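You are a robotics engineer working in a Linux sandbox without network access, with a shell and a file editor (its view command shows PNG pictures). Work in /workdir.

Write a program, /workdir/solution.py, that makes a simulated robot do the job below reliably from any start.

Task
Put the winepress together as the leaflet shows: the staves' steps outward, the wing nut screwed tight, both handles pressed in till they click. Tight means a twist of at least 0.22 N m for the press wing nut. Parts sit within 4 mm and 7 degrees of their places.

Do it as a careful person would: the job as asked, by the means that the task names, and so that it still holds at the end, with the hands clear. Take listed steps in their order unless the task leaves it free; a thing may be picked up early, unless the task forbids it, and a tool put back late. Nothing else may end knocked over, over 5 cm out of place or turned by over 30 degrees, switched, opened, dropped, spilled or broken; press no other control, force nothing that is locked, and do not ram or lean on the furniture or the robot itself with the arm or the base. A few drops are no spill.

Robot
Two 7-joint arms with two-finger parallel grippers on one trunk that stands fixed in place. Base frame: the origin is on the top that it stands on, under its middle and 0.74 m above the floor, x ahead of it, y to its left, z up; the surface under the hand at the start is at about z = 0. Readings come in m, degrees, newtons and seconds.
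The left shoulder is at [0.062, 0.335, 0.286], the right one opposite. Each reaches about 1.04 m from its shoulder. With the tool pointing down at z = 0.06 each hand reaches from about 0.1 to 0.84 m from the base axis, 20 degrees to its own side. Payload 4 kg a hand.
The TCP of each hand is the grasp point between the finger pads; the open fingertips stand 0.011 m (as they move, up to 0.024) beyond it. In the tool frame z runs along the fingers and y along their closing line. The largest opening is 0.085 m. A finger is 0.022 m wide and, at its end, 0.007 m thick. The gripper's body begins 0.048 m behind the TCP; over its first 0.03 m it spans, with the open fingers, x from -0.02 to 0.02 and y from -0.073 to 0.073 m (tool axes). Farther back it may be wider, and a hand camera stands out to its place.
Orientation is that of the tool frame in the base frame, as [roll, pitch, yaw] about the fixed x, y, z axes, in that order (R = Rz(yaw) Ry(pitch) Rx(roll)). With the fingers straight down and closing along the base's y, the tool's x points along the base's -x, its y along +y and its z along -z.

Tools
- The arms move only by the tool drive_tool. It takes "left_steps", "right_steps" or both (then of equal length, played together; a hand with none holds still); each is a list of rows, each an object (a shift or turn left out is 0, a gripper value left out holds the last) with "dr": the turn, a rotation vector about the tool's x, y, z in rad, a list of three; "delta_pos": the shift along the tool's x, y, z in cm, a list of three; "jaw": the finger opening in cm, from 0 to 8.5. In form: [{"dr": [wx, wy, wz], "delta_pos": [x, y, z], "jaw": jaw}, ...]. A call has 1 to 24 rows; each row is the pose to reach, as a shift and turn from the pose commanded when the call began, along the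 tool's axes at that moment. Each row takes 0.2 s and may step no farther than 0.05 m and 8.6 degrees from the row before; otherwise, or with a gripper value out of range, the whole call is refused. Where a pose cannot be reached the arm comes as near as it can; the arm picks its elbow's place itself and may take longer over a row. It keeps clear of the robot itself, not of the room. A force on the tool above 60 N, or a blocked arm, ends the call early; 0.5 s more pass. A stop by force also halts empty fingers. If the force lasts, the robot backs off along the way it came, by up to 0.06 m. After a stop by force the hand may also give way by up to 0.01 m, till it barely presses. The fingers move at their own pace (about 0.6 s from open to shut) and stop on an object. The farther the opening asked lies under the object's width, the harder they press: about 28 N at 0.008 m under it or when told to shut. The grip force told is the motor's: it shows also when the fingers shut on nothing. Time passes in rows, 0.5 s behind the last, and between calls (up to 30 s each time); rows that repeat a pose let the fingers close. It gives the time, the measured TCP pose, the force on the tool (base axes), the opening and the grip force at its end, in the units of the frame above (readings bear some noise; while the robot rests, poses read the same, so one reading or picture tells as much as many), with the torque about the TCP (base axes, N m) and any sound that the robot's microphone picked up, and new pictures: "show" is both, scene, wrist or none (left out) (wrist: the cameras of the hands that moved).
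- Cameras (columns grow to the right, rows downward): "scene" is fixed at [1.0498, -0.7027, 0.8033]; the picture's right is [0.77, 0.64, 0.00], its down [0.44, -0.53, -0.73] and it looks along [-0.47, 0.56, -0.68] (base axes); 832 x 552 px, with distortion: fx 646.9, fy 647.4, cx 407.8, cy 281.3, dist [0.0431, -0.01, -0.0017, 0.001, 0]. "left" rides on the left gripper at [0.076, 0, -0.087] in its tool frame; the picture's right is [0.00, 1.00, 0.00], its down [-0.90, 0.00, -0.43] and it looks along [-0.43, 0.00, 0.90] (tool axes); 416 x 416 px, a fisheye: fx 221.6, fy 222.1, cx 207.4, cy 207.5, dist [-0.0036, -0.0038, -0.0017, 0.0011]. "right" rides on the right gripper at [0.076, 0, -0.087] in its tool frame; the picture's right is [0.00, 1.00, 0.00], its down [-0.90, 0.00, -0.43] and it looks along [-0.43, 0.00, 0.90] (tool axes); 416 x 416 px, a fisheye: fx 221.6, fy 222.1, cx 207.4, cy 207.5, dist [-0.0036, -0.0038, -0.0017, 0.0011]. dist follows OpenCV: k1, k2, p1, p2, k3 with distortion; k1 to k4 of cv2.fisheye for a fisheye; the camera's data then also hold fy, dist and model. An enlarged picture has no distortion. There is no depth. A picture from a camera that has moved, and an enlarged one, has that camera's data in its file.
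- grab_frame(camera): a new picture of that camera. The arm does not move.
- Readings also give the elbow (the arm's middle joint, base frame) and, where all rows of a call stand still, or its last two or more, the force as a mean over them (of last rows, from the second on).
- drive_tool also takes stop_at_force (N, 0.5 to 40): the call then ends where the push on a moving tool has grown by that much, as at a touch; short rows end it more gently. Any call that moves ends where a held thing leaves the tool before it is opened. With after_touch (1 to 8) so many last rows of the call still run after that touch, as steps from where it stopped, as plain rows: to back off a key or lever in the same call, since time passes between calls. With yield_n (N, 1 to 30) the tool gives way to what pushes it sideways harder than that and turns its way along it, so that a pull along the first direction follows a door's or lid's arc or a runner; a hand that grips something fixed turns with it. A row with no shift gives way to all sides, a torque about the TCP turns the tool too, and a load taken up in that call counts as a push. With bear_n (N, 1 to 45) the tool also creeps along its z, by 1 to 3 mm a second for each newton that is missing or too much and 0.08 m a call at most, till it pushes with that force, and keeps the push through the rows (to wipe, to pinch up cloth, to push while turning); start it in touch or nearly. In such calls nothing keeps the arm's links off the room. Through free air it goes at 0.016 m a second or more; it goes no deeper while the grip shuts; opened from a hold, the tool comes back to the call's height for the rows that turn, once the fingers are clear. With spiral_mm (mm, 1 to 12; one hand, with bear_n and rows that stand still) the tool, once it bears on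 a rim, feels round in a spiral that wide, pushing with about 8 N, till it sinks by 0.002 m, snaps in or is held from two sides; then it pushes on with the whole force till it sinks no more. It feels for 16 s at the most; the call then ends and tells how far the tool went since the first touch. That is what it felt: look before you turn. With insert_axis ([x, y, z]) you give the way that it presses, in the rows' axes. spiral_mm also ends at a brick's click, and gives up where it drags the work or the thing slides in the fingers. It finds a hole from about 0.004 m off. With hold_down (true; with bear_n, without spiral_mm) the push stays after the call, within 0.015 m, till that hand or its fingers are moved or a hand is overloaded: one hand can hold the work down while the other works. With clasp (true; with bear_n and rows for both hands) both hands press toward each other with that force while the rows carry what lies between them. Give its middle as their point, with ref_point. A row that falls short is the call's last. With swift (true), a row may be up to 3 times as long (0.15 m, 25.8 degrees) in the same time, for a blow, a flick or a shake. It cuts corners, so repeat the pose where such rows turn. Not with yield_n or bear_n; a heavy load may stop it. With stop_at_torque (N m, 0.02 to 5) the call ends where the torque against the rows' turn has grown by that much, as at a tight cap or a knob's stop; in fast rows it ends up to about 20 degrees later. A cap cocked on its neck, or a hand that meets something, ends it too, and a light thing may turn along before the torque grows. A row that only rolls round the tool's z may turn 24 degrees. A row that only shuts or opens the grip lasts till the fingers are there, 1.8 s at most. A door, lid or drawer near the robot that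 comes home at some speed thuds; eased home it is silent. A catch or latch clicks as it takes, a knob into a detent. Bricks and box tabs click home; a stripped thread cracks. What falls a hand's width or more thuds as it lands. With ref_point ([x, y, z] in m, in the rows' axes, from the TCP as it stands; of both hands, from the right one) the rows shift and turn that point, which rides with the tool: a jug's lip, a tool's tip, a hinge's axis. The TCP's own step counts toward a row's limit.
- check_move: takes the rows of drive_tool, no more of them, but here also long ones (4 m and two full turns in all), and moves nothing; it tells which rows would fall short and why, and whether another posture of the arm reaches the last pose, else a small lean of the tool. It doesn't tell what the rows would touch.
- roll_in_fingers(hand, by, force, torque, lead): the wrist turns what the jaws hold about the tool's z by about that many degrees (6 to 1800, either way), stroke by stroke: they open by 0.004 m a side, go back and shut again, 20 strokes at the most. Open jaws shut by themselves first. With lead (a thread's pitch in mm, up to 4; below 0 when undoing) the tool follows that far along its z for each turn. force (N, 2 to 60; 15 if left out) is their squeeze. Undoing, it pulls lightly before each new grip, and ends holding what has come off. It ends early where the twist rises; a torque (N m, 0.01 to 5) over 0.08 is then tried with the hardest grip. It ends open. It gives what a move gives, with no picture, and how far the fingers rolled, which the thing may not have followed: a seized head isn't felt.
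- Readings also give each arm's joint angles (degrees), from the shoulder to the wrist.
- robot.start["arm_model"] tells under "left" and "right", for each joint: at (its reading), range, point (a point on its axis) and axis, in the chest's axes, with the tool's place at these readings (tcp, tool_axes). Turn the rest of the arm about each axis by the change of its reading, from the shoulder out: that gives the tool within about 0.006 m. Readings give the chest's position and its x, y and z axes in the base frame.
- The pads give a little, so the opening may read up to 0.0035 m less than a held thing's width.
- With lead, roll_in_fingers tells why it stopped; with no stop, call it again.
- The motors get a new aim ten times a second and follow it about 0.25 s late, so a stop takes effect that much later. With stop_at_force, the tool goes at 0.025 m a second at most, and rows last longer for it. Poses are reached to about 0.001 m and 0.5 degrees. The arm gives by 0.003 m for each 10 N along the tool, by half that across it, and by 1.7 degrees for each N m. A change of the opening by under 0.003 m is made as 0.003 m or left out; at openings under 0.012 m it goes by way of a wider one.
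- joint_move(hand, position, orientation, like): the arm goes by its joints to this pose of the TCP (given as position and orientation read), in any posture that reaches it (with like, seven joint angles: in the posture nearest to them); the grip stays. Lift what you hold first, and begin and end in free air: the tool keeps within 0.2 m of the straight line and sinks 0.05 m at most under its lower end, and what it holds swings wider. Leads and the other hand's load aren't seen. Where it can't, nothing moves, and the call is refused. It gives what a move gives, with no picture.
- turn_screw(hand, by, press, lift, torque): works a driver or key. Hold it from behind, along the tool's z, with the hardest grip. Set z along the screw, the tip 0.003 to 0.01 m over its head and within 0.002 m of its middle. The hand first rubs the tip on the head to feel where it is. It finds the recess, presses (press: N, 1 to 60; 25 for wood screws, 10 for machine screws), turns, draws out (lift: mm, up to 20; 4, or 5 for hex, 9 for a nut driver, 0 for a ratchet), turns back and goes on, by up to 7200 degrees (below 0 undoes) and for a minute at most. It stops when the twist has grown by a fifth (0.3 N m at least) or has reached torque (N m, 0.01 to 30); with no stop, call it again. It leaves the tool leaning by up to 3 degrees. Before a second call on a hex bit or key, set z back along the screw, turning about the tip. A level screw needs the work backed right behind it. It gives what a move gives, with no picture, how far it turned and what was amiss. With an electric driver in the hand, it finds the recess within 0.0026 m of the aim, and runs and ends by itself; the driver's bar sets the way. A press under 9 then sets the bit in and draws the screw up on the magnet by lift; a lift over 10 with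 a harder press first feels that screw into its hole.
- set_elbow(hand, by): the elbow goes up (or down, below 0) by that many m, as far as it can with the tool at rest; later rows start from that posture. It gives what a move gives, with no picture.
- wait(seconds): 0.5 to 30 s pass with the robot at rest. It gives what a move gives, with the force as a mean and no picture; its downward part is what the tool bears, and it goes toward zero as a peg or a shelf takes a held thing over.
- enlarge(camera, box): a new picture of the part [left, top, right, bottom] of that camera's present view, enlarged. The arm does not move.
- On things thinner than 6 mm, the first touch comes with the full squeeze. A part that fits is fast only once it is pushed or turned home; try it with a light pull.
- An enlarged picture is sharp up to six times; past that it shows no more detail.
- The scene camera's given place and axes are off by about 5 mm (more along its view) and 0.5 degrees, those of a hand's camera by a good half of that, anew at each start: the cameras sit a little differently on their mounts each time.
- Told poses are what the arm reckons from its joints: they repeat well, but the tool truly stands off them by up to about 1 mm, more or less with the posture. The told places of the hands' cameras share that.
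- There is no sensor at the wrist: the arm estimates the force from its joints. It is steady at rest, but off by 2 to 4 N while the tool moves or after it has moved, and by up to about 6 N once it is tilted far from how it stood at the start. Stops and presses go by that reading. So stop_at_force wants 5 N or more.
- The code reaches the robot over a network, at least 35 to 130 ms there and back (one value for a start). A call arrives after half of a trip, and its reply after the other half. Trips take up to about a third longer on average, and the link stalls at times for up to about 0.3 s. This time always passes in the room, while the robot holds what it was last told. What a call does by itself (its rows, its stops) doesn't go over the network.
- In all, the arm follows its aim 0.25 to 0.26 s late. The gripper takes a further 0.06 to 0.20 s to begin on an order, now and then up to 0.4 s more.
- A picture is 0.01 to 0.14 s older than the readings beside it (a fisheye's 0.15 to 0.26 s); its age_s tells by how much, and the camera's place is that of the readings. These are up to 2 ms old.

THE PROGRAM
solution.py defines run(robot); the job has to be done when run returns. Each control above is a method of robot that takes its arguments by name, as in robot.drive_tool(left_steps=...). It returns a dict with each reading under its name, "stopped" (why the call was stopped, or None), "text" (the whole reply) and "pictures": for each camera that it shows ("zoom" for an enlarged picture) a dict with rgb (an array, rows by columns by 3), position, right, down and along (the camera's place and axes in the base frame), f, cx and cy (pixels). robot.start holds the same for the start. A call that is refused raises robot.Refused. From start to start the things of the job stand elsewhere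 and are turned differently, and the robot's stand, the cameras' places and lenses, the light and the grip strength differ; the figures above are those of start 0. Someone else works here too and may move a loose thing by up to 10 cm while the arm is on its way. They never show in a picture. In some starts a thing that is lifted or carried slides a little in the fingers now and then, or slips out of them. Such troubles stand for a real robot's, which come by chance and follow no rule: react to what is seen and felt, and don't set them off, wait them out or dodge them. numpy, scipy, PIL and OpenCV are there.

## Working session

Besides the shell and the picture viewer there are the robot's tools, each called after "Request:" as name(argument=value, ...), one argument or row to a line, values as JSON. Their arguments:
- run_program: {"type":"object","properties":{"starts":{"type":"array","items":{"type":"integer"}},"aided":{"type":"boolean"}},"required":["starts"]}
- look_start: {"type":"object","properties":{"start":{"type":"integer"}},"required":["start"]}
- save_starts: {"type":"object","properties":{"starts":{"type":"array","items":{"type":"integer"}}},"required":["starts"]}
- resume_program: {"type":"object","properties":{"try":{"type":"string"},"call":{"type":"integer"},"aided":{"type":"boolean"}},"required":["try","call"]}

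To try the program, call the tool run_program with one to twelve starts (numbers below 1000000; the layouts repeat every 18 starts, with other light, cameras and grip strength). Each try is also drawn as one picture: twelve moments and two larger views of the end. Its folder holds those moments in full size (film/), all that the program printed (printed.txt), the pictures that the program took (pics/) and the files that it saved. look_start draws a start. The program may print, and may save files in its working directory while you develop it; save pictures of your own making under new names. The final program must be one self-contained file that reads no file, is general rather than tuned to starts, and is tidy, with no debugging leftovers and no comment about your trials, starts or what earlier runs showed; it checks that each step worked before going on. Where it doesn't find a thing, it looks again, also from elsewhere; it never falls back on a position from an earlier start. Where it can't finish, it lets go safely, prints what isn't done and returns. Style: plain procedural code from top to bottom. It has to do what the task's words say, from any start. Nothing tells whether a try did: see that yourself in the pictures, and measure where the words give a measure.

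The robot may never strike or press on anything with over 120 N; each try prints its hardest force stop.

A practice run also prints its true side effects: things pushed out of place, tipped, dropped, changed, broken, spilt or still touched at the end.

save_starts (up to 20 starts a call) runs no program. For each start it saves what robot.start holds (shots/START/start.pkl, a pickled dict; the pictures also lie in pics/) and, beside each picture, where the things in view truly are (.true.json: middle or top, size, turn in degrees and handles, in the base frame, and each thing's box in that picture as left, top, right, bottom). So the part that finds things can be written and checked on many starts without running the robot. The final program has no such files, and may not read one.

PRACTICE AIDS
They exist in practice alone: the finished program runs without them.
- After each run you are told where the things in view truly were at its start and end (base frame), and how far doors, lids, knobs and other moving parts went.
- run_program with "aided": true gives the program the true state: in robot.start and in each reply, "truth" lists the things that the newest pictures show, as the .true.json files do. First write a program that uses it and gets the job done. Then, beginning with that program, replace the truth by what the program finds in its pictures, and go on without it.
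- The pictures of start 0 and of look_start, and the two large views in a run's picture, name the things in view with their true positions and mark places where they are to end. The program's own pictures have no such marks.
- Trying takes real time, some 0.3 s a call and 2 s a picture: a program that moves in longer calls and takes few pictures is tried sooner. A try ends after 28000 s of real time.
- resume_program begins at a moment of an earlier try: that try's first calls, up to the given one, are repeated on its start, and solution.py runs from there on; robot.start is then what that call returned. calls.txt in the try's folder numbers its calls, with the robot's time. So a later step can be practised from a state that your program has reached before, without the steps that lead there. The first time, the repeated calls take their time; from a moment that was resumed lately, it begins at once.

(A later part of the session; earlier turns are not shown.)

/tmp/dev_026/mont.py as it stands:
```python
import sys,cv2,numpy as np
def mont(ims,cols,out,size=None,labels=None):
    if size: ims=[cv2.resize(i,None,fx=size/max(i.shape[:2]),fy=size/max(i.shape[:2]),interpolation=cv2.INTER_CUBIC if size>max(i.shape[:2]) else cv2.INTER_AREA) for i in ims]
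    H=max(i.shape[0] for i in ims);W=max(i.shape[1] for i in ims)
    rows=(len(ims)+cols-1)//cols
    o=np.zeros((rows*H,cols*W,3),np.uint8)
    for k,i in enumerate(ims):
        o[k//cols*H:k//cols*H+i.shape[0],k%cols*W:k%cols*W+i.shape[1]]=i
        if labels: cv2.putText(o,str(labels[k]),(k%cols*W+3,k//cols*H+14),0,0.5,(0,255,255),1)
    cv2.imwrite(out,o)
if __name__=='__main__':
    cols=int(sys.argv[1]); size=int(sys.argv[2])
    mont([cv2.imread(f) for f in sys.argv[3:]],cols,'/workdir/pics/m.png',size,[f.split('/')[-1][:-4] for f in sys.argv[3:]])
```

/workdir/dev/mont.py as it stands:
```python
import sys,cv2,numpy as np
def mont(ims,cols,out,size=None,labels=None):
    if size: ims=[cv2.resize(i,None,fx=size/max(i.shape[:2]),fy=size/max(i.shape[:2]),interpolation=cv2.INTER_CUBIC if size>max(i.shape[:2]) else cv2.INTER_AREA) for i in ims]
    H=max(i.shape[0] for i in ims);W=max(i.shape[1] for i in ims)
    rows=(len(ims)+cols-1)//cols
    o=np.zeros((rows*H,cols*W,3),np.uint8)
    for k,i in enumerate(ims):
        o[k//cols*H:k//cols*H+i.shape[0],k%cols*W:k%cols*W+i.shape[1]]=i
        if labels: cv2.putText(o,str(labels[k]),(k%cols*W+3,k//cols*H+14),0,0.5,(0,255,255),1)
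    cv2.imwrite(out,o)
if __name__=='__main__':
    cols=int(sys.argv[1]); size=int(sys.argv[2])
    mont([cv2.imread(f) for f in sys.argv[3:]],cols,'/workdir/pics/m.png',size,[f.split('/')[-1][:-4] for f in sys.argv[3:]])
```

Request:
run_program(
  starts=[1,6,8,9],
  aided=true,
)

```text
start 1: the program ran to its end; ended at 4174 s after 1903 calls; force stops 0; side effects: none; picture: runs/027_start1/film.png
truly, at the start (base frame, m): winepress stand middle [0.5, -0.012, 0.088], turned -89.0 degrees; oak stave middle [0.685, -0.417, 0.058], turned 0.0 degrees; oak stave middle [0.685, -0.361, 0.058], turned 0.0 degrees; oak stave middle [0.685, -0.305, 0.058], turned 0.0 degrees; oak stave middle [0.685, -0.249, 0.058], turned 0.0 degrees; oak stave middle [0.685, -0.193, 0.058], turned 0.0 degrees; oak stave middle [0.615, -0.417, 0.058], turned 0.0 degrees; oak stave middle [0.615, -0.361, 0.058], turned 0.0 degrees; oak stave middle [0.615, -0.305, 0.058], turned 0.0 degrees; oak stave middle [0.615, -0.249, 0.058], turned 0.0 degrees; oak stave middle [0.615, -0.193, 0.058], turned 0.0 degrees; press plate middle [0.475, -0.387, 0.031], turned 90.0 degrees; press block middle [0.525, -0.258, 0.021], turned -92.0 degrees; press block middle [0.476, -0.151, 0.018], turned 116.0 degrees; thrust collar middle [0.456, -0.278, 0.013], turned 126.0 degrees; wide hoop middle [0.659, 0.244, 0.015], turned 5.0 degrees
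truly, at the end (base frame, m): winepress stand middle [0.499, -0.012, 0.088], turned -89.0 degrees; oak stave middle [0.599, -0.246, 0.026], turned 11.0 degrees; oak stave middle [0.541, -0.054, 0.086], turned -53.0 degrees; oak stave middle [0.618, -0.219, 0.024], turned -90.0 degrees; oak stave middle [0.615, -0.185, 0.029], turned 103.0 degrees; oak stave middle [0.58, -0.123, 0.009], turned -8.0 degrees; oak stave middle [0.539, 0.034, 0.086], turned 56.0 degrees; oak stave middle [0.507, 0.042, 0.086], turned 91.0 degrees; oak stave middle [0.56, -0.026, 0.086], turned -17.0 degrees; oak stave middle [0.56, 0.007, 0.086], turned 19.0 degrees; oak stave middle [0.509, -0.065, 0.086], turned -89.0 degrees; press plate middle [0.515, -0.213, 0.047], turned 123.0 degrees; press block middle [0.526, -0.26, 0.021], turned -91.0 degrees; press block middle [0.457, -0.139, 0.017], turned 117.0 degrees; thrust collar middle [0.456, -0.278, 0.013], turned 126.0 degrees; wide hoop middle [0.509, -0.009, 0.076], turned -90.0 degrees

start 6: the program ran to its end; ended at 2762 s after 1475 calls; force stops 0; side effects: none; picture: runs/027_start6/film.png
truly, at the start (base frame, m): winepress stand middle [0.55, -0.019, 0.088], turned -152.0 degrees; oak stave middle [0.685, -0.415, 0.058], turned 1.0 degrees; oak stave middle [0.684, -0.359, 0.058], turned 1.0 degrees; oak stave middle [0.683, -0.303, 0.058], turned 1.0 degrees; oak stave middle [0.682, -0.247, 0.058], turned 1.0 degrees; oak stave middle [0.681, -0.191, 0.058], turned 1.0 degrees; oak stave middle [0.615, -0.417, 0.058], turned 1.0 degrees; oak stave middle [0.614, -0.361, 0.058], turned 1.0 degrees; oak stave middle [0.613, -0.305, 0.058], turned 1.0 degrees; oak stave middle [0.612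, -0.249, 0.058], turned 1.0 degrees; oak stave middle [0.611, -0.193, 0.058], turned 1.0 degrees; press plate middle [0.475, -0.389, 0.031], turned 91.0 degrees; press block middle [0.566, -0.277, 0.021], turned 97.0 degrees; press block middle [0.512, -0.208, 0.021], turned 91.0 degrees; thrust collar middle [0.424, -0.29, 0.013], turned -150.0 degrees; wide hoop middle [0.645, 0.22, 0.015], turned 90.0 degrees
truly, at the end (base frame, m): winepress stand middle [0.55, -0.018, 0.088], turned -152.0 degrees; oak stave middle [0.499, -0.018, 0.086], turned 172.0 degrees; oak stave middle [0.515, 0.013, 0.086], turned 136.0 degrees; oak stave middle [0.594, -0.065, 0.086], turned -44.0 degrees; oak stave middle [0.563, -0.081, 0.086], turned -80.0 degrees; oak stave middle [0.641, -0.074, 0.012], turned -65.0 degrees; oak stave middle [0.579, 0.024, 0.086], turned 64.0 degrees; oak stave middle [0.545, 0.029, 0.086], turned 100.0 degrees; oak stave middle [0.609, -0.034, 0.086], turned -7.0 degrees; oak stave middle [0.603, 0.0, 0.086], turned 28.0 degrees; oak stave middle [0.674, -0.121, 0.008], turned 174.0 degrees; press plate middle [0.555, -0.026, 0.077], turned 128.0 degrees; press block middle [0.554, -0.026, 0.112], turned 29.0 degrees; press block middle [0.578, -0.144, 0.029], turned -129.0 degrees; thrust collar middle [0.424, -0.29, 0.013], turned -150.0 degrees; wide hoop middle [0.554, -0.026, 0.083], turned -153.0 degrees

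start 8: the program ran to its end; ended at 4296 s after 1980 calls; force stops 0; side effects: none; picture: runs/027_start8/film.png
truly, at the start (base frame, m): winepress stand middle [0.567, -0.008, 0.088], turned 11.0 degrees; oak stave middle [0.635, -0.417, 0.058], turned 0.0 degrees; oak stave middle [0.635, -0.361, 0.058], turned 0.0 degrees; oak stave middle [0.635, -0.305, 0.058], turned 0.0 degrees; oak stave middle [0.635, -0.249, 0.058], turned 0.0 degrees; oak stave middle [0.635, -0.193, 0.058], turned 0.0 degrees; oak stave middle [0.565, -0.417, 0.058], turned 0.0 degrees; oak stave middle [0.565, -0.361, 0.058], turned 0.0 degrees; oak stave middle [0.565, -0.305, 0.058], turned 0.0 degrees; oak stave middle [0.565, -0.249, 0.058], turned 0.0 degrees; oak stave middle [0.565, -0.193, 0.058], turned 0.0 degrees; press plate middle [0.425, -0.387, 0.031], turned 90.0 degrees; press block middle [0.5, -0.283, 0.021], turned -18.0 degrees; press block middle [0.465, -0.207, 0.021], turned 90.0 degrees; thrust collar middle [0.4, -0.215, 0.013], turned -152.0 degrees; wide hoop middle [0.625, 0.219, 0.015], turned 16.0 degrees
truly, at the end (base frame, m): winepress stand middle [0.567, -0.008, 0.088], turned 11.0 degrees; oak stave middle [0.572, 0.053, 0.086], turned 83.0 degrees; oak stave middle [0.54, 0.047, 0.086], turned 119.0 degrees; oak stave middle [0.553, -0.265, 0.032], turned 35.0 degrees; oak stave middle [0.635, -0.152, 0.031], turned 3.0 degrees; oak stave middle [0.648, -0.08, 0.008], turned -118.0 degrees; oak stave middle [0.591, -0.046, 0.086], turned -61.0 degrees; oak stave middle [0.602, 0.039, 0.086], turned 47.0 degrees; oak stave middle [0.614, -0.023, 0.086], turned -25.0 degrees; oak stave middle [0.618, 0.011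, 0.086], turned 11.0 degrees; oak stave middle [0.556, -0.111, 0.039], turned -96.0 degrees; press plate middle [0.434, -0.362, 0.031], turned 92.0 degrees; press block middle [0.5, -0.283, 0.021], turned -18.0 degrees; press block middle [0.465, -0.207, 0.021], turned 90.0 degrees; thrust collar middle [0.4, -0.215, 0.013], turned -152.0 degrees; wide hoop middle [0.567, -0.001, 0.075], turned 10.0 degrees

start 9: the program ran to its end; ended at 5956 s after 2535 calls; force stops 3, the hardest at 60 N; side effects: fp stave4 on the floor; picture: runs/027_start9/film.png
truly, at the start (base frame, m): winepress stand middle [0.528, -0.058, 0.088], turned -178.0 degrees; oak stave middle [0.685, -0.467, 0.058], turned 0.0 degrees; oak stave middle [0.685, -0.411, 0.058], turned 0.0 degrees; oak stave middle [0.685, -0.355, 0.058], turned 0.0 degrees; oak stave middle [0.685, -0.299, 0.058], turned 0.0 degrees; oak stave middle [0.685, -0.243, 0.058], turned 0.0 degrees; oak stave middle [0.615, -0.467, 0.058], turned 0.0 degrees; oak stave middle [0.615, -0.411, 0.058], turned 0.0 degrees; oak stave middle [0.615, -0.355, 0.058], turned 0.0 degrees; oak stave middle [0.615, -0.299, 0.058], turned 0.0 degrees; oak stave middle [0.615, -0.243, 0.058], turned 0.0 degrees; press plate middle [0.475, -0.437, 0.031], turned 90.0 degrees; press block middle [0.527, -0.298, 0.021], turned 155.0 degrees; press block middle [0.52, -0.207, 0.018], turned 90.0 degrees; thrust collar middle [0.406, -0.263, 0.013], turned -18.0 degrees; wide hoop middle [0.629, 0.185, 0.015], turned -91.0 degrees
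truly, at the end (base frame, m): winepress stand middle [0.528, -0.058, 0.088], turned -179.0 degrees; oak stave middle [0.544, -0.013, 0.086], turned 74.0 degrees; oak stave middle [0.642, -0.03, 0.009], turned -5.0 degrees; oak stave middle [0.573, -0.095, 0.087], turned -35.0 degrees; oak stave middle [0.592, 0.216, 0.016], turned -126.0 degrees; oak stave middle [1.113, -0.105, -0.731], turned 18.0 degrees; oak stave middle [0.628, 0.138, 0.016], turned -97.0 degrees; oak stave middle [0.572, -0.033, 0.086], turned 37.0 degrees; oak stave middle [0.512, -0.016, 0.087], turned 109.0 degrees; oak stave middle [0.584, -0.065, 0.086], turned 1.0 degrees; oak stave middle [0.627, 0.203, 0.02], turned 124.0 degrees; press plate middle [0.375, -0.398, 0.028], turned 99.0 degrees; press block middle [0.527, -0.296, 0.021], turned 147.0 degrees; press block middle [0.505, -0.195, 0.017], turned 91.0 degrees; thrust collar middle [0.406, -0.263, 0.013], turned -18.0 degrees; wide hoop middle [0.544, -0.053, 0.073], turned 156.0 degrees
```

```bash
cd /workdir; for s in 1 6; do echo "#### $s"; grep -E "^== |^DROP|Trying|SKIPPED|Stopped|^END|Traceback|Error|RELAY|PUT BACK|^world" runs/027_start$s/log.txt | grep -v "on purpose" | sed -E 's/\[[0-9]+s (#[0-9]+) [0-9]+r\]/\1/; s/Trying again: the //; s/crowd.*RELAY/RELAY/; s/\{.*\}//' | cut -c1-140 | tail -n +2; done
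```

```text
#### 1
== 0 stave #47
DROP 0 stave #59 [ 589.31 -101.77  122.71] low 73 r 122
world #86 stave(589,-103,52;8,1|1.08) 
== 1 stave #110
DROP 1 stave #121 [ 588.13 -102.05  203.14] low 153 r 122
world #148 stave(517,-154,14;-21,96|1.03) 
== 2 stave #173
DROP 2 stave #184 [604.99 -85.78  91.88] low 42 r 123
world #211 stave(515,-154,12;-85,96|1.05) stave(580,-123,10;43,90|0.88) 
== 3 stave #235
DROP 3 stave #246 [ 604.17 -114.81   90.  ] low 40 r 142
world #273 stave(516,-154,13;-75,96|1.03) stave(580,-123,10;60,90|0.85) stave(524,-170,18;21,89|0.84) 
== 4 stave #297
DROP 4 stave #309 [ 569.3  -106.39   89.99] low 40 r 113
world #336 stave(515,-155,14;-115,95|1.03) stave(524,-170,18;19,88|0.82) stave(581,-119,8;87,96|0.80) stave(388,-249,22;180,90|0.76) 
== 5 stave #360
DROP 5 stave #371 [ 583.25 -199.45   90.82] low 41 r 203
world #398 stave(515,-155,13;-117,95|1.06) stave(524,-170,18;16,88|0.83) stave(580,-124,10;86,90|0.78) stave(569,-496,17;-74,97|0.76) stave(
stave is not where it was seen.
world #432 stave(516,-155,13;-99,96|1.05) stave(524,-170,18;13,88|0.83) stave(580,-124,10;81,90|0.79) stave(387,-380,22;180,89|0.74) stave(3
stave is not where it was seen.
world #461 stave(515,-155,13;-107,95|1.03) stave(580,-127,6;81,96|0.84) stave(524,-170,18;14,88|0.82) stave(385,182,17;-158,96|0.79) stave(3
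stave is not where it was seen.
world #494 stave(516,-155,13;-91,96|1.06) stave(386,182,17;-158,96|0.80) stave(580,-124,10;35,90|0.79) stave(387,-344,21;180,90|0.74) stave(
stave is not where it was seen.
world #528 stave(515,-155,14;-115,95|1.04) stave(526,-170,18;-144,89|0.81) stave(581,-119,8;86,96|0.80) stave(386,182,17;-157,96|0.79) stave
  take #531 right [ 511.96 -149.27   30.69] cost 14.4 RELAY
  PUT BACK
stave is not where it was seen.
world #574 stave(517,-155,17;103,81|1.00) stave(507,-136,14;68,93|0.84) stave(581,-119,9;86,94|0.80) stave(385,182,16;-157,96|0.78) stave(38
stave is not where it was seen.
world #607 stave(517,-155,16;102,82|0.99) stave(508,-135,13;-171,92|0.83) stave(580,-124,10;96,91|0.78) stave(387,-338,21;180,90|0.75) stave
stave is not where it was seen.
SKIPPED 5 the stave could not be fitted
== 6 stave #618
  take #621 right [ 537.22 -192.67   37.45] cost 12.6 RELAY
  PUT BACK
  take #636 right [ 537.5  -192.37   36.87] cost 11.4 RELAY
  PUT BACK
  take #651 right [ 529.03 -173.13   33.6 ] cost 11.6 RELAY
DROP 6 stave #662 [ 514.69 -151.74  212.2 ] low 195 r 141
world #691 stave(494,-188,18;6,89|1.09) stave(386,182,18;-158,96|0.78) stave(388,-242,22;180,90|0.77) stave(579,-127,6;84,89|0.75) 
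  take #697 left [ 459.98 -202.56   35.45] cost 11.7 RELAY
stave is not where it was seen.
world #747 stave(580,361,17;137,90|1.16) stave(385,182,17;-157,96|0.78) stave(579,-128,7;84,89|0.78) stave(591,381,14;-121,89|0.74) 
  take #750 left [567.98 340.18  34.74] cost 9.6 RELAY
== 7 stave #802
  take #808 left [ 556.61 -123.83   28.59] cost 26.4 RELAY
fingers met something on their way to the stave.
world #837 stave(583,-119,8;86,94|0.74) stave(387,182,20;-178,87|0.74) stave(387,-389,21;180,89|0.73) 
stave is not where it was seen.
world #865 stave(580,-124,10;88,90|0.79) stave(387,-368,21;-180,90|0.71) stave(387,206,21;-179,90|0.71) 
stave is not where it was seen.
world #893 stave(579,-128,7;84,89|0.77) stave(387,-389,21;180,89|0.72) stave(546,-495,7;-66,95|0.70) 
stave is not where it was seen.
world #922 stave(387,-367,21;-180,90|0.73) stave(387,-221,22;-180,90|0.72) stave(577,-131,16;86,84|0.70) 
stave is not where it was seen.
world #951 stave(579,-124,12;-13,87|0.81) 
world #961 stave(579,-124,12;-13,87|0.81) stave(309,-484,65;90,90|0.80) stave(388,-241,23;179,94|0.80) 
  take #964 left [ 568.05 -120.66   26.54] cost 18.0 RELAY
fingers met something on their way to the stave.
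world #993 stave(309,-484,65;90,90|0.80) stave(579,-126,16;100,90|0.79) stave(387,-367,22;-180,90|0.71) 
stave is not where it was seen.
world #1026 stave(309,-484,65;90,90|0.80) stave(580,-127,5;82,96|0.77) 
world #1036 stave(309,-484,65;90,90|0.80) stave(580,-127,5;82,96|0.77) stave(591,-238,36;114,97|0.88) 
  take #1039 left [ 548.77 -124.55   28.52] cost 13.6 RELAY
fingers met something on their way to the stave.
SKIPPED 7 the stave could not be fitted
== 8 stave #1046
Trying again: no grip was found for the stave.
world #1068 stave(309,-484,65;90,90|0.80) stave(591,-238,36;114,97|0.88) 
Trying again: no grip was found for the stave.
world #1090 stave(309,-484,65;90,90|0.80) stave(591,-238,36;114,97|0.88) 
Trying again: no grip was found for the stave.
world #1112 stave(309,-484,65;90,90|0.80) stave(591,-238,36;114,97|0.88) 
Trying again: no grip was found for the stave.
world #1134 stave(309,-484,65;90,90|0.80) stave(591,-238,36;114,97|0.88) 
Trying again: no grip was found for the stave.
world #1156 stave(309,-484,65;90,90|0.80) stave(591,-238,36;114,97|0.88) 
Trying again: no grip was found for the stave.
world #1178 stave(309,-484,65;90,90|0.80) stave(591,-238,36;114,97|0.88) 
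Trying again: no grip was found for the stave.
world #1200 stave(309,-484,65;90,90|0.80) stave(591,-238,36;114,97|0.88) 
Trying again: no grip was found for the stave.
SKIPPED 8 the stave could not be fitted
== 9 stave #1200
Trying again: no grip was found for the stave.
world #1222 stave(309,-484,65;90,90|0.80) stave(591,-238,36;114,97|0.88) 
Trying again: no grip was found for the stave.
world #1244 stave(309,-484,65;90,90|0.80) stave(591,-238,36;114,97|0.88) 
Trying again: no grip was found for the stave.
world #1266 stave(309,-484,65;90,90|0.80) stave(591,-238,36;114,97|0.88) 
Trying again: no grip was found for the stave.
world #1288 stave(309,-484,65;90,90|0.80) stave(591,-238,36;114,97|0.88) 
Trying again: no grip was found for the stave.
world #1310 stave(309,-484,65;90,90|0.80) stave(591,-238,36;114,97|0.88) 
Trying again: no grip was found for the stave.
world #1332 stave(309,-484,65;90,90|0.80) stave(591,-238,36;114,97|0.88) 
Trying again: no grip was found for the stave.
world #1354 stave(309,-484,65;90,90|0.80) stave(591,-238,36;114,97|0.88) 
Trying again: no grip was found for the stave.
SKIPPED 9 the stave could not be fitted
== 10 wide #1354
DROP 10 wide #1367 [602.    99.22 198.26] low 191 r 145
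world #1394 wide(602,110,14;-47,4|0.90) 
== 11 narrow #1427
DROP 11 narrow #1438 [444.26 178.77  46.36] low 39 r 201
world #1465  
world #1467 narrow(436,188,24;-34,12|1.05) 
narrow hoop is not seated.
world #1524 narrow(508,-14,121;90,1|1.05) 
narrow hoop is not where it was seen.
world #1553  
world #1563  
world #1567  
SKIPPED 11 not found
== 12 plate #1570
DROP 12 plate #1582 [ 486.52 -243.9    76.9 ] low 54 r 233
world #1609  
world #1611 plate(468,-229,46;166,20|1.34) 
press plate would not go in.
press plate would not go in.
press plate would not go in.
press plate would not go in.
press plate would not go in.
press plate would not go in.
press plate would not go in.
SKIPPED 12 the press plate could not be fitted
Stopped: skip. Not done: press plate, press block, press block, thrust collar, wing nut, handle, handle.
END #1900 12 stand [507.42 -11.08   0.  ] [  0.     0.   -88.56]
#### 6
== 0 stave #47
DROP 0 stave #59 [604.82 -37.71 121.34] low 71 r 53
world #86 stave(609,-124,51;12,0|1.11) 
== 1 stave #109
DROP 1 stave #120 [ 608.89 -123.84  204.17] low 154 r 113
world #147 stave(609,-124,51;12,1|1.13) 
== 2 stave #172
DROP 2 stave #184 [ 609.28 -123.42  204.21] low 154 r 113
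world #211 stave(384,183,15;-159,96|0.92) 
== 3 stave #235
DROP 3 stave #248 [ 632.86 -111.12  211.2 ] low 161 r 117
world #275 stave(384,183,15;-161,95|0.93) stave(674,-120,8;170,87|0.89) 
== 4 stave #300
DROP 4 stave #312 [ 625.88 -129.94   91.44] low 41 r 128
world #339 stave(573,-218,25;-155,92|0.96) stave(384,183,16;-160,95|0.94) stave(384,203,15;-160,96|0.90) 
== 5 stave #363
DROP 5 stave #374 [ 624.02 -222.21   92.42] low 42 r 209
world #401 stave(647,-274,62;32,0|1.11) stave(573,-217,23;13,87|0.97) stave(384,183,15;-161,95|0.94) stave(384,206,15;-162,95|0.90) 
== 6 stave #427
DROP 6 stave #439 [ 641.96 -295.41   91.53] low 41 r 285
world #466 stave(579,-440,21;129,102|1.15) stave(573,-218,25;-157,92|0.96) stave(384,183,15;-161,95|0.92) stave(674,-120,8;175,87|0.90) 
  take #469 right [ 600.04 -468.3    27.42] cost 10.2 RELAY
  take #494 right [ 560.56 -202.07   36.91] cost 11.2 RELAY
== 7 stave #546
  take #550 left [539.69 270.87  34.65] cost 7.0 RELAY
DROP 7 stave #561 [503.72 185.76  62.89] low 51 r 217
world #590 stave(511,236,16;-156,95|1.25) stave(384,183,15;-161,95|0.92) stave(674,-120,8;175,87|0.92) 
  take #593 left [531.31 248.1   35.4 ] cost 7.3 RELAY
== 8 stave #643
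  take #647 right [ 652.44 -116.83   28.96] cost 26.6 RELAY
fingers met something on their way to the stave.
world #676 stave(674,-120,8;175,87|0.93) stave(384,183,16;-162,95|0.92) 
Trying again: no grip was found for the stave.
world #704 stave(674,-120,8;173,87|0.91) stave(385,183,16;-161,95|0.91) 
  take #707 right [ 652.64 -116.62   28.84] cost 24.5 RELAY
fingers met something on their way to the stave.
world #736 stave(384,183,16;-161,95|0.92) stave(674,-120,8;169,87|0.90) 
  take #739 right [ 652.08 -116.9    28.77] cost 27.0 RELAY
fingers met something on their way to the stave.
world #768 stave(385,183,16;-163,94|0.93) stave(674,-121,8;-167,87|0.91) 
Trying again: no grip was found for the stave.
world #796 stave(384,183,16;-163,95|0.93) stave(571,-495,3;-77,98|0.76) 
  take #799 right [ 572.39 -518.43   27.4 ] cost 7.8 RELAY
fingers missed the stave.
world #830 stave(384,183,16;-161,95|0.92) stave(384,207,15;-161,95|0.90) 
Trying again: no grip was found for the stave.
world #852 stave(384,183,16;-161,95|0.92) stave(384,203,15;-161,95|0.89) 
Trying again: no grip was found for the stave.
SKIPPED 8 the stave could not be fitted
== 9 stave #852
Trying again: no grip was found for the stave.
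world #874 stave(384,183,16;-161,95|0.92) 
Trying again: no grip was found for the stave.
world #896 stave(384,183,16;-161,95|0.92) 
Trying again: no grip was found for the stave.
world #918 stave(384,183,16;-161,95|0.93) 
Trying again: no grip was found for the stave.
world #940 stave(384,183,16;-160,95|0.93) 
Trying again: no grip was found for the stave.
world #962 stave(384,183,16;-161,95|0.93) 
Trying again: no grip was found for the stave.
world #984 stave(384,183,16;-161,95|0.93) 
Trying again: no grip was found for the stave.
world #1006 stave(384,183,16;-161,95|0.92) 
Trying again: no grip was found for the stave.
SKIPPED 9 the stave could not be fitted
== 10 wide #1006
DROP 10 wide #1018 [642.87 130.83 167.02] low 160 r 179
world #1045 wide(640,136,15;125,0|1.05) 
== 11 narrow #1071
DROP 11 narrow #1084 [514.23 150.9   62.75] low 56 r 181
world #1111  
world #1113 narrow(500,207,21;-137,5|1.09) 
== 12 plate #1140
DROP 12 plate #1155 [ 514.55 -206.89   78.8 ] low 56 r 186
world #1182 plate(493,-307,32;-0,0|1.32) 
== 13 block #1209
DROP 13 block #1221 [ 510.35 -206.71  157.61] low 145 r 187
world #1248 block(564,-277,22;8,1|1.21) block(507,-212,31;-167,90|1.17) 
== 14 block #1275
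DROP 14 block #1289 [ 506.66 -211.47  165.75] low 144 r 192
world #1318 block(504,-471,26;-170,92|0.75) 
press block is not where it was seen.
world #1346 block(504,-471,26;-164,92|0.74) 
press block is not where it was seen.
world #1374  
world #1384 block(588,-616,49;-36,55|0.80) 
Trying again: no grip was found for the press block.
world #1406 block(588,-616,49;-36,55|0.80) 
Trying again: no grip was found for the press block.
world #1428 block(588,-616,49;-36,55|0.80) 
Trying again: no grip was found for the press block.
world #1450 block(588,-616,49;-36,55|0.80) 
Trying again: no grip was found for the press block.
world #1472 block(588,-616,49;-36,55|0.80) 
Trying again: no grip was found for the press block.
SKIPPED 14 the press block could not be fitted
Stopped: skip. Not done: press block, thrust collar, wing nut, handle, handle.
END #1472 14 stand [553.89 -24.93   0.  ] [  -0.      0.   -152.19]
```

```bash
cd /workdir; for s in 8 9; do echo "#### $s"; grep -E "^== |^DROP|Trying|SKIPPED|Stopped|^END|Traceback|Error|RELAY|PUT BACK" runs/027_start$s/log.txt | grep -v "on purpose" | sed -E 's/\[[0-9]+s (#[0-9]+) [0-9]+r\]/\1/; s/Trying again: (the )?//; s/(left|right) \[.*cost/cost/; s/crowd.*RELAY/R/; s/\{.*\}//; s/^DROP.*low/low/; s/is not where it was seen/NWS/; s/fingers met something on their way to/MET/; s/no grip was found for/NOGRIP/; s/( the)? stave//; s/^  take//' | uniq -c | sed -E 's/^ +1 //; s/^ +//' | tr '\n' ' ' | sed 's/== /\n/g'; echo; done; cd runs; python3 - <<'E'
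import cv2,numpy as np
ims=[cv2.imread(f'/workdir/runs/027_start{s}/drop{k:02d}.jpg') for s,k in ((1,5),(6,6),(8,5),(9,5),(6,14),(8,12))]
ims=[i if i is not None else np.zeros((416,832,3),'u1') for i in ims]
cv2.imwrite('/workdir/pics/m.png',np.vstack([np.hstack(ims[i:i+2]) for i in (0,2,4)]))
E
```

```text
#### 8

0 #47 low 133 r 303 
1 #109 low 71 r 90 
2 #175 low 72 r 118 
3 #240 low 41 r 133 
4 #303 low 42 r 228 
5 #367 #371 cost 6.3 R low 48 r 323 stave NWS. #443 cost 7.2 R MET. #474 cost 21.2 R 2 stave NWS. #559 cost 14.1 R MET. #592 cost 10.0 R stave NWS. #640 cost 9.0 R NOGRIP. SKIPPED 5 could not be fitted 
6 #664 stave NWS. #696 cost 11.5 R low 145 r 228 stave NWS. #770 cost 6.9 R MET. #801 cost 6.9 R MET. stave NWS. #861 cost 6.8 R MET. #892 cost 7.3 R MET. SKIPPED 6 could not be fitted 
7 #904 stave NWS. #936 cost 7.3 R low 100 r 174 #991 cost 11.4 R stave NWS. #1042 cost 10.0 R fingers missed. #1100 cost 8.9 R fingers missed. #1156 cost 14.1 R stave slipped out of the fingers. #1197 cost 8.7 R stave NWS. #1253 cost 7.0 R MET. SKIPPED 7 could not be fitted 
8 #1288 #1291 cost 4.5 R low 51 r 128 #1335 cost 6.6 R 
9 #1386 2 stave NWS. #1448 cost 15.2 R fingers missed. #1482 cost 15.4 R fingers missed. #1516 cost 15.8 R MET. #1548 cost 8.5 R fingers missed. 2 NOGRIP. SKIPPED 9 could not be fitted 
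10 wide #1618 low 145 r 130 
11 narrow #1683 low 41 r 360 7 stand is not to be seen. SKIPPED 11 the narrow hoop could not be fitted 
12 plate #1857 low 55 r 300 7 stand is not to be seen. SKIPPED 12 the press plate could not be fitted Stopped: skip. Not done: press plate, press block, press block, thrust collar, wing nut, handle, handle. END #1977 12 stand [564.51   0.32   0.  ] [ 0.    0.   10.65] 
#### 9

0 #47 low 129 r 251 
1 #109 low 67 r 105 
2 #174 low 41 r 123 stave slipped out of the fingers. stave NWS. 2 fingers missed. 
3 #369 low 159 r 128 
4 #433 low 39 r 176 3 stave NWS. fingers missed. stave NWS. #648 cost 16.7 R 2 stave NWS. SKIPPED 4 could not be fitted 
5 #711 #714 cost 6.8 R low 42 r 123 #774 cost 5.4 R MET. stave NWS. #838 cost 4.5 R 
6 #884 #890 cost 10.0 R low 70 r 230 NOGRIP. #954 cost 9.6 R stave slipped out of the fingers. #994 cost 6.9 R PUT BACK MET. stave NWS. #1069 cost 16.9 R MET. #1100 cost 6.2 R stave NWS. #1156 cost 10.6 R left arm was stopped: stopped in row 4 (left hand): the force on the tool passed its limit at 60 N (the readings are from after the stop); the commanded pose is now the measured one. SKIPPED 6 could not be fitted 
7 #1188 #1191 cost 26.7 R MET. stave NWS. #1252 cost 4.7 R fingers missed. #1286 cost 9.0 R low 150 r 113 2 NOGRIP. 2 stave NWS. SKIPPED 7 could not be fitted 
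8 #1416 2 NOGRIP. #1479 cost 17.9 R MET. NOGRIP. left arm was stopped: stopped in row 10 (left hand): the force on the tool passed its limit at 60 N (the readings are from after the stop); the commanded pose is now the measured one. stave NWS. left arm was stopped: stopped in row 10 (left hand): the force on the tool passed its limit at 60 N (the readings are from after the stop); the commanded pose is now the measured one. NOGRIP. SKIPPED 8 could not be fitted 
9 #1649 8 NOGRIP. SKIPPED 9 could not be fitted 
10 wide #1803 wide hoop NWS. MET the wide hoop. low 160 r 178 wide hoop is not seated. wide hoop NWS. wide hoop is not seated. wide hoop NWS. SKIPPED 10 not found 
11 narrow #2112 narrow hoop NWS. low 85 r 351 narrow hoop is not seated. narrow hoop NWS. SKIPPED 11 not found 
12 plate #2281 low 54 r 195 press plate slipped out of the fingers. 3 press plate would not go in. 3 press plate cannot be made out in the fingers. SKIPPED 12 the press plate could not be fitted Stopped: skip. Not done: press plate, press block, press block, thrust collar, wing nut, handle, handle. END #2532 12 stand [526.51 -65.51   0.  ] [  -0.     -0.   -179.08] [ WARN:0@0.020] global loadsave.cpp:275 findDecoder imread_('/workdir/runs/027_start8/drop12.jpg'): can't open/read file: check file path/integrity
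```

View /workdir/pics/m.png

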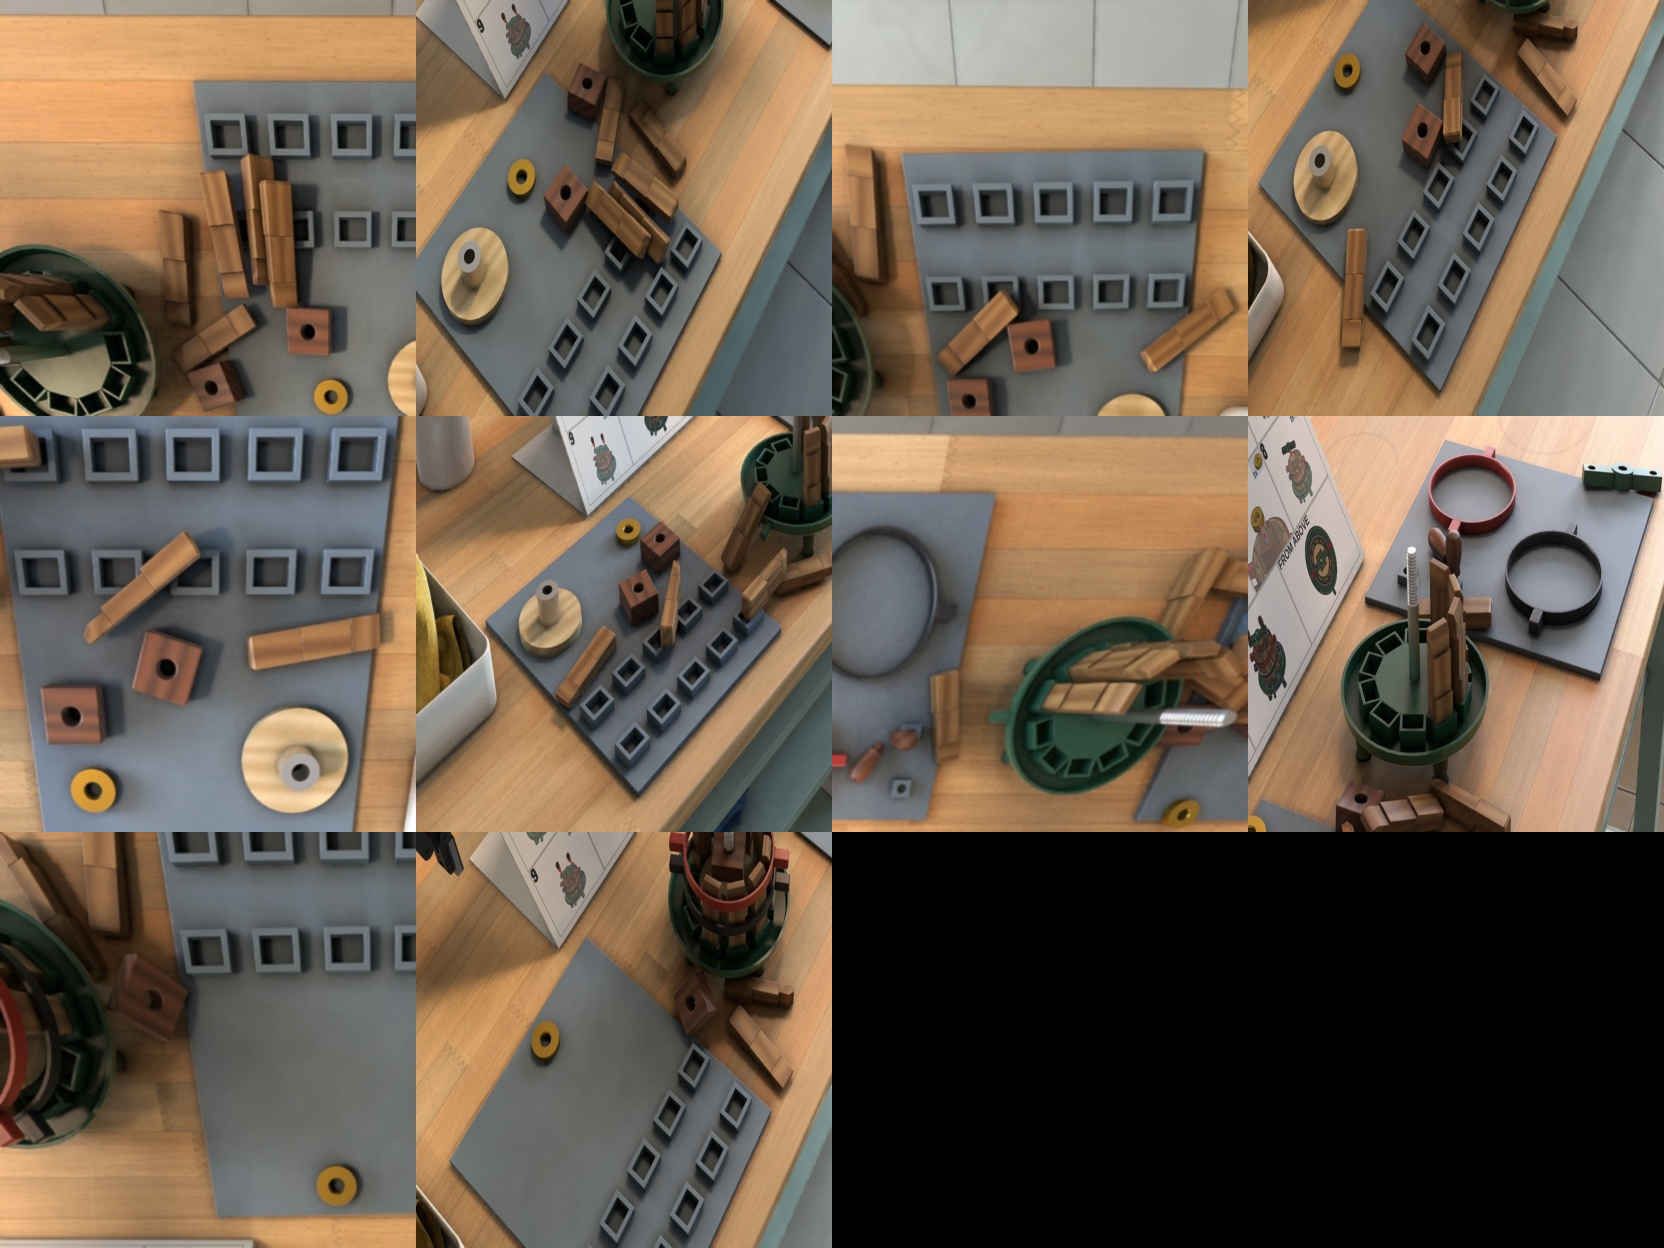

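```bash
cd /workdir/runs; sed -n '/^== 5 /,/^== 8 /p' 027_start8/log.txt | grep -E "^  sight|^  take|Trying|lower|PUT|^  watch" | sed -E 's/\[[0-9]+s (#[0-9]+) [0-9]+r\]/\1/; s/Trying again: the //; s/ st \[.*\] 0.0//; s/stopped in row.*//; s/ +/ /g' | cut -c1-110 | head -64; cd 027_start8; python3 ../../dev/mont.py 6 280 $(ls d*_[567]_sight*.jpg | head -24)
```

```text
 sight #371 [ 1.5 0.46 -0.48] [ 0.81 -0.48 -0.45] z 22.3 tilt 99 0.96
 take #371 right [ 517.06 -485.16 25.22] cost 6.3 crowd 0.3 lean 54,45 w 24 jaw 36 RELAY
 watch #378 [ 0.67 0.37 -3.02] [-0.48 -0.23 -0.54] stave=0.96/149
Trying again: dropped on purpose.
stave is not where it was seen.
 sight #443 [1.74 0.52 0.1 ] [-0.22 0.42 -0.07] z 19.6 tilt 94 0.98
 take #443 right [ 527.23 -441.56 34.49] cost 7.2 crowd 0.9 lean 49,45 w 24 jaw 36 RELAY
 #446 lower r [ 527.3 -441.2 37.7] F [-1. 1.2 4.2] Tz 0.0 o 0.036 
fingers met something on their way to the stave.
 sight #474 [ 18.04 -98.86 -0.23] [ -3.58 4.93 179.28] z 19.6 tilt 98 0.98
 take #474 right [ 516.98 -378.25 37.43] cost 21.2 crowd 9.3 lean 23,20 w 24 jaw 36 RELAY
 watch #481 [-2.4 0.29 5.23] [ -1.84 -10.98 0.71] stave=0.74/198
 watch #491 [-1.17 0.91 0.38] [-0.96 -0.09 -0.26] stave=0.77/219
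stave is not where it was seen.
stave is not where it was seen.
 sight #559 [46.04 86.57 -0.43] [ 6.49 1. 179.3 ] z 20.3 tilt 93 0.95
 take #559 left [507. 278.29 33.57] cost 14.1 crowd 7.7 lean 55,38 w 24 jaw 36 RELAY
 #563 lower l [506.7 277.5 39. ] F [0.6 0.4 0. ] Tz 0.27 o 0.0364 
fingers met something on their way to the stave.
 sight #592 [-0.39 0.61 -0.51] [-5.25 -1.74 0.02] z 20.3 tilt 99 0.99
 take #592 left [536.78 333.11 35.61] cost 10.0 crowd 0.0 lean 5,2 w 24 jaw 36 RELAY
 watch #599 [-2.23 0.59 0.91] [2.01 4.66 0.23] stave=0.80/208
 watch #603 [ 0.43 -0.79 -0.28] [ 0.2 -0.07 -0.23] stave=0.91/156
stave is not where it was seen.
 sight #640 [ 75.07 -64.95 0.09] [ -1.74 2.27 -179.61] z 19.6 tilt 92 1.00
 take #640 left [502.87 343.27 34.76] cost 9.0 crowd 0.0 lean 3,5 w 24 jaw 36 RELAY
 watch #647 [0.2 0.41 7.49] [-0.53 -7.63 0.12] stave=0.72/236
 watch #651 [-0.21 -0.59 0.41] [0.18 1.37 0.11] stave=0.78/231
 #653 lower l [511.1 353. 33.7] F [-1. 0.8 0.2] Tz -0.05 o 0.0241 
 sight #661 [-0.67 -4.57 0.28] [-5.46 2.12 -0.87] z 10.9 tilt 99 0.83
Trying again: no grip was found for the stave.
stave is not where it was seen.
 sight #696 [ 0.06 -0.83 0.72] [ 2.86 -3.77 -0.31] z 19.4 tilt 94 0.98
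 take #696 left [545.76 295.63 32.95] cost 11.5 crowd 4.6 lean 57,38 w 24 jaw 36 RELAY
 watch #703 [-0.87 -1.38 0.35] [-0.99 -1. 1.41] stave=0.99/53
Trying again: dropped on purpose.
stave is not where it was seen.
 sight #770 [-43.99 88.23 -1.56] [ 1.47 -9.24 -179.09] z 18.4 tilt 87 1.00
 take #770 left [541.47 183.89 38.77] cost 6.9 crowd 0.0 lean 34,52 w 24 jaw 36 RELAY
 #773 lower l [541.5 183.2 46.6] F [-1.4 0.7 2.7] Tz 0.1 o 0.036 
fingers met something on their way to the stave.
 sight #801 [-45.16 88.59 -1.71] [ 2.29 -9.26 -179.03] z 18.3 tilt 86 1.00
 take #801 left [540.3 184.35 39.05] cost 6.9 crowd 0.0 lean 34,52 w 24 jaw 36 RELAY
 #804 lower l [540.7 184.9 46.7] F [-2.5 -0.5 1.1] Tz -0.15 o 0.036 
fingers met something on their way to the stave.
stave is not where it was seen.
 sight #861 [-45.06 88.48 -1.57] [ 1.7 -9.92 -179.14] z 18.3 tilt 86 1.00
 take #861 left [540.41 184.44 39.44] cost 6.8 crowd 0.0 lean 34,52 w 24 jaw 36 RELAY
 #864 lower l [540.3 184.1 47. ] F [-1.2 1.7 2.1] Tz 0.1 o 0.036 
fingers met something on their way to the stave.
 sight #892 [-44.63 88.85 -1.63] [ 7.98 -6.39 -178.93] z 18.5 tilt 86 1.00
 take #892 right [539.77 183.98 39.1 ] cost 7.3 crowd 0.0 lean 34,52 w 24 jaw 36 RELAY
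 #898 lower r [540.6 184.3 45.3] F [-2.5 1.1 2. ] Tz -0.22 o 0.036 
fingers met something on their way to the stave.
stave is not where it was seen.
 sight #936 [-44.25 89.13 -1.5 ] [ 8.41 -6.52 -178.88] z 18.5 tilt 86 1.00
 take #936 right [540. 184.04 39.46] cost 7.3 crowd 0.0 lean 34,52 w 24 jaw 36 RELAY
 watch #946 [-6.89 -0.65 7.85] [ 0.4 -7.1 -0.63] stave=0.87/108
Trying again: dropped on purpose.
 sight #991 [-1.35 0.07 0.83] [-0.01 1.19 -0.24] z 19.5 tilt 94 1.00
 take #991 left [534.41 165.49 36.93] cost 11.4 crowd 0.8 lean 12,12 w 24 jaw 36 RELAY
 watch #998 [-0.88 1.09 5.27] [-0.98 -3.07 0.71] stave=0.94/147
 watch #1004 [ 0.08 -2.08 -2.84] [ 1. 1.62 -0.87] stave=0.89/236
stave is not where it was seen.
```

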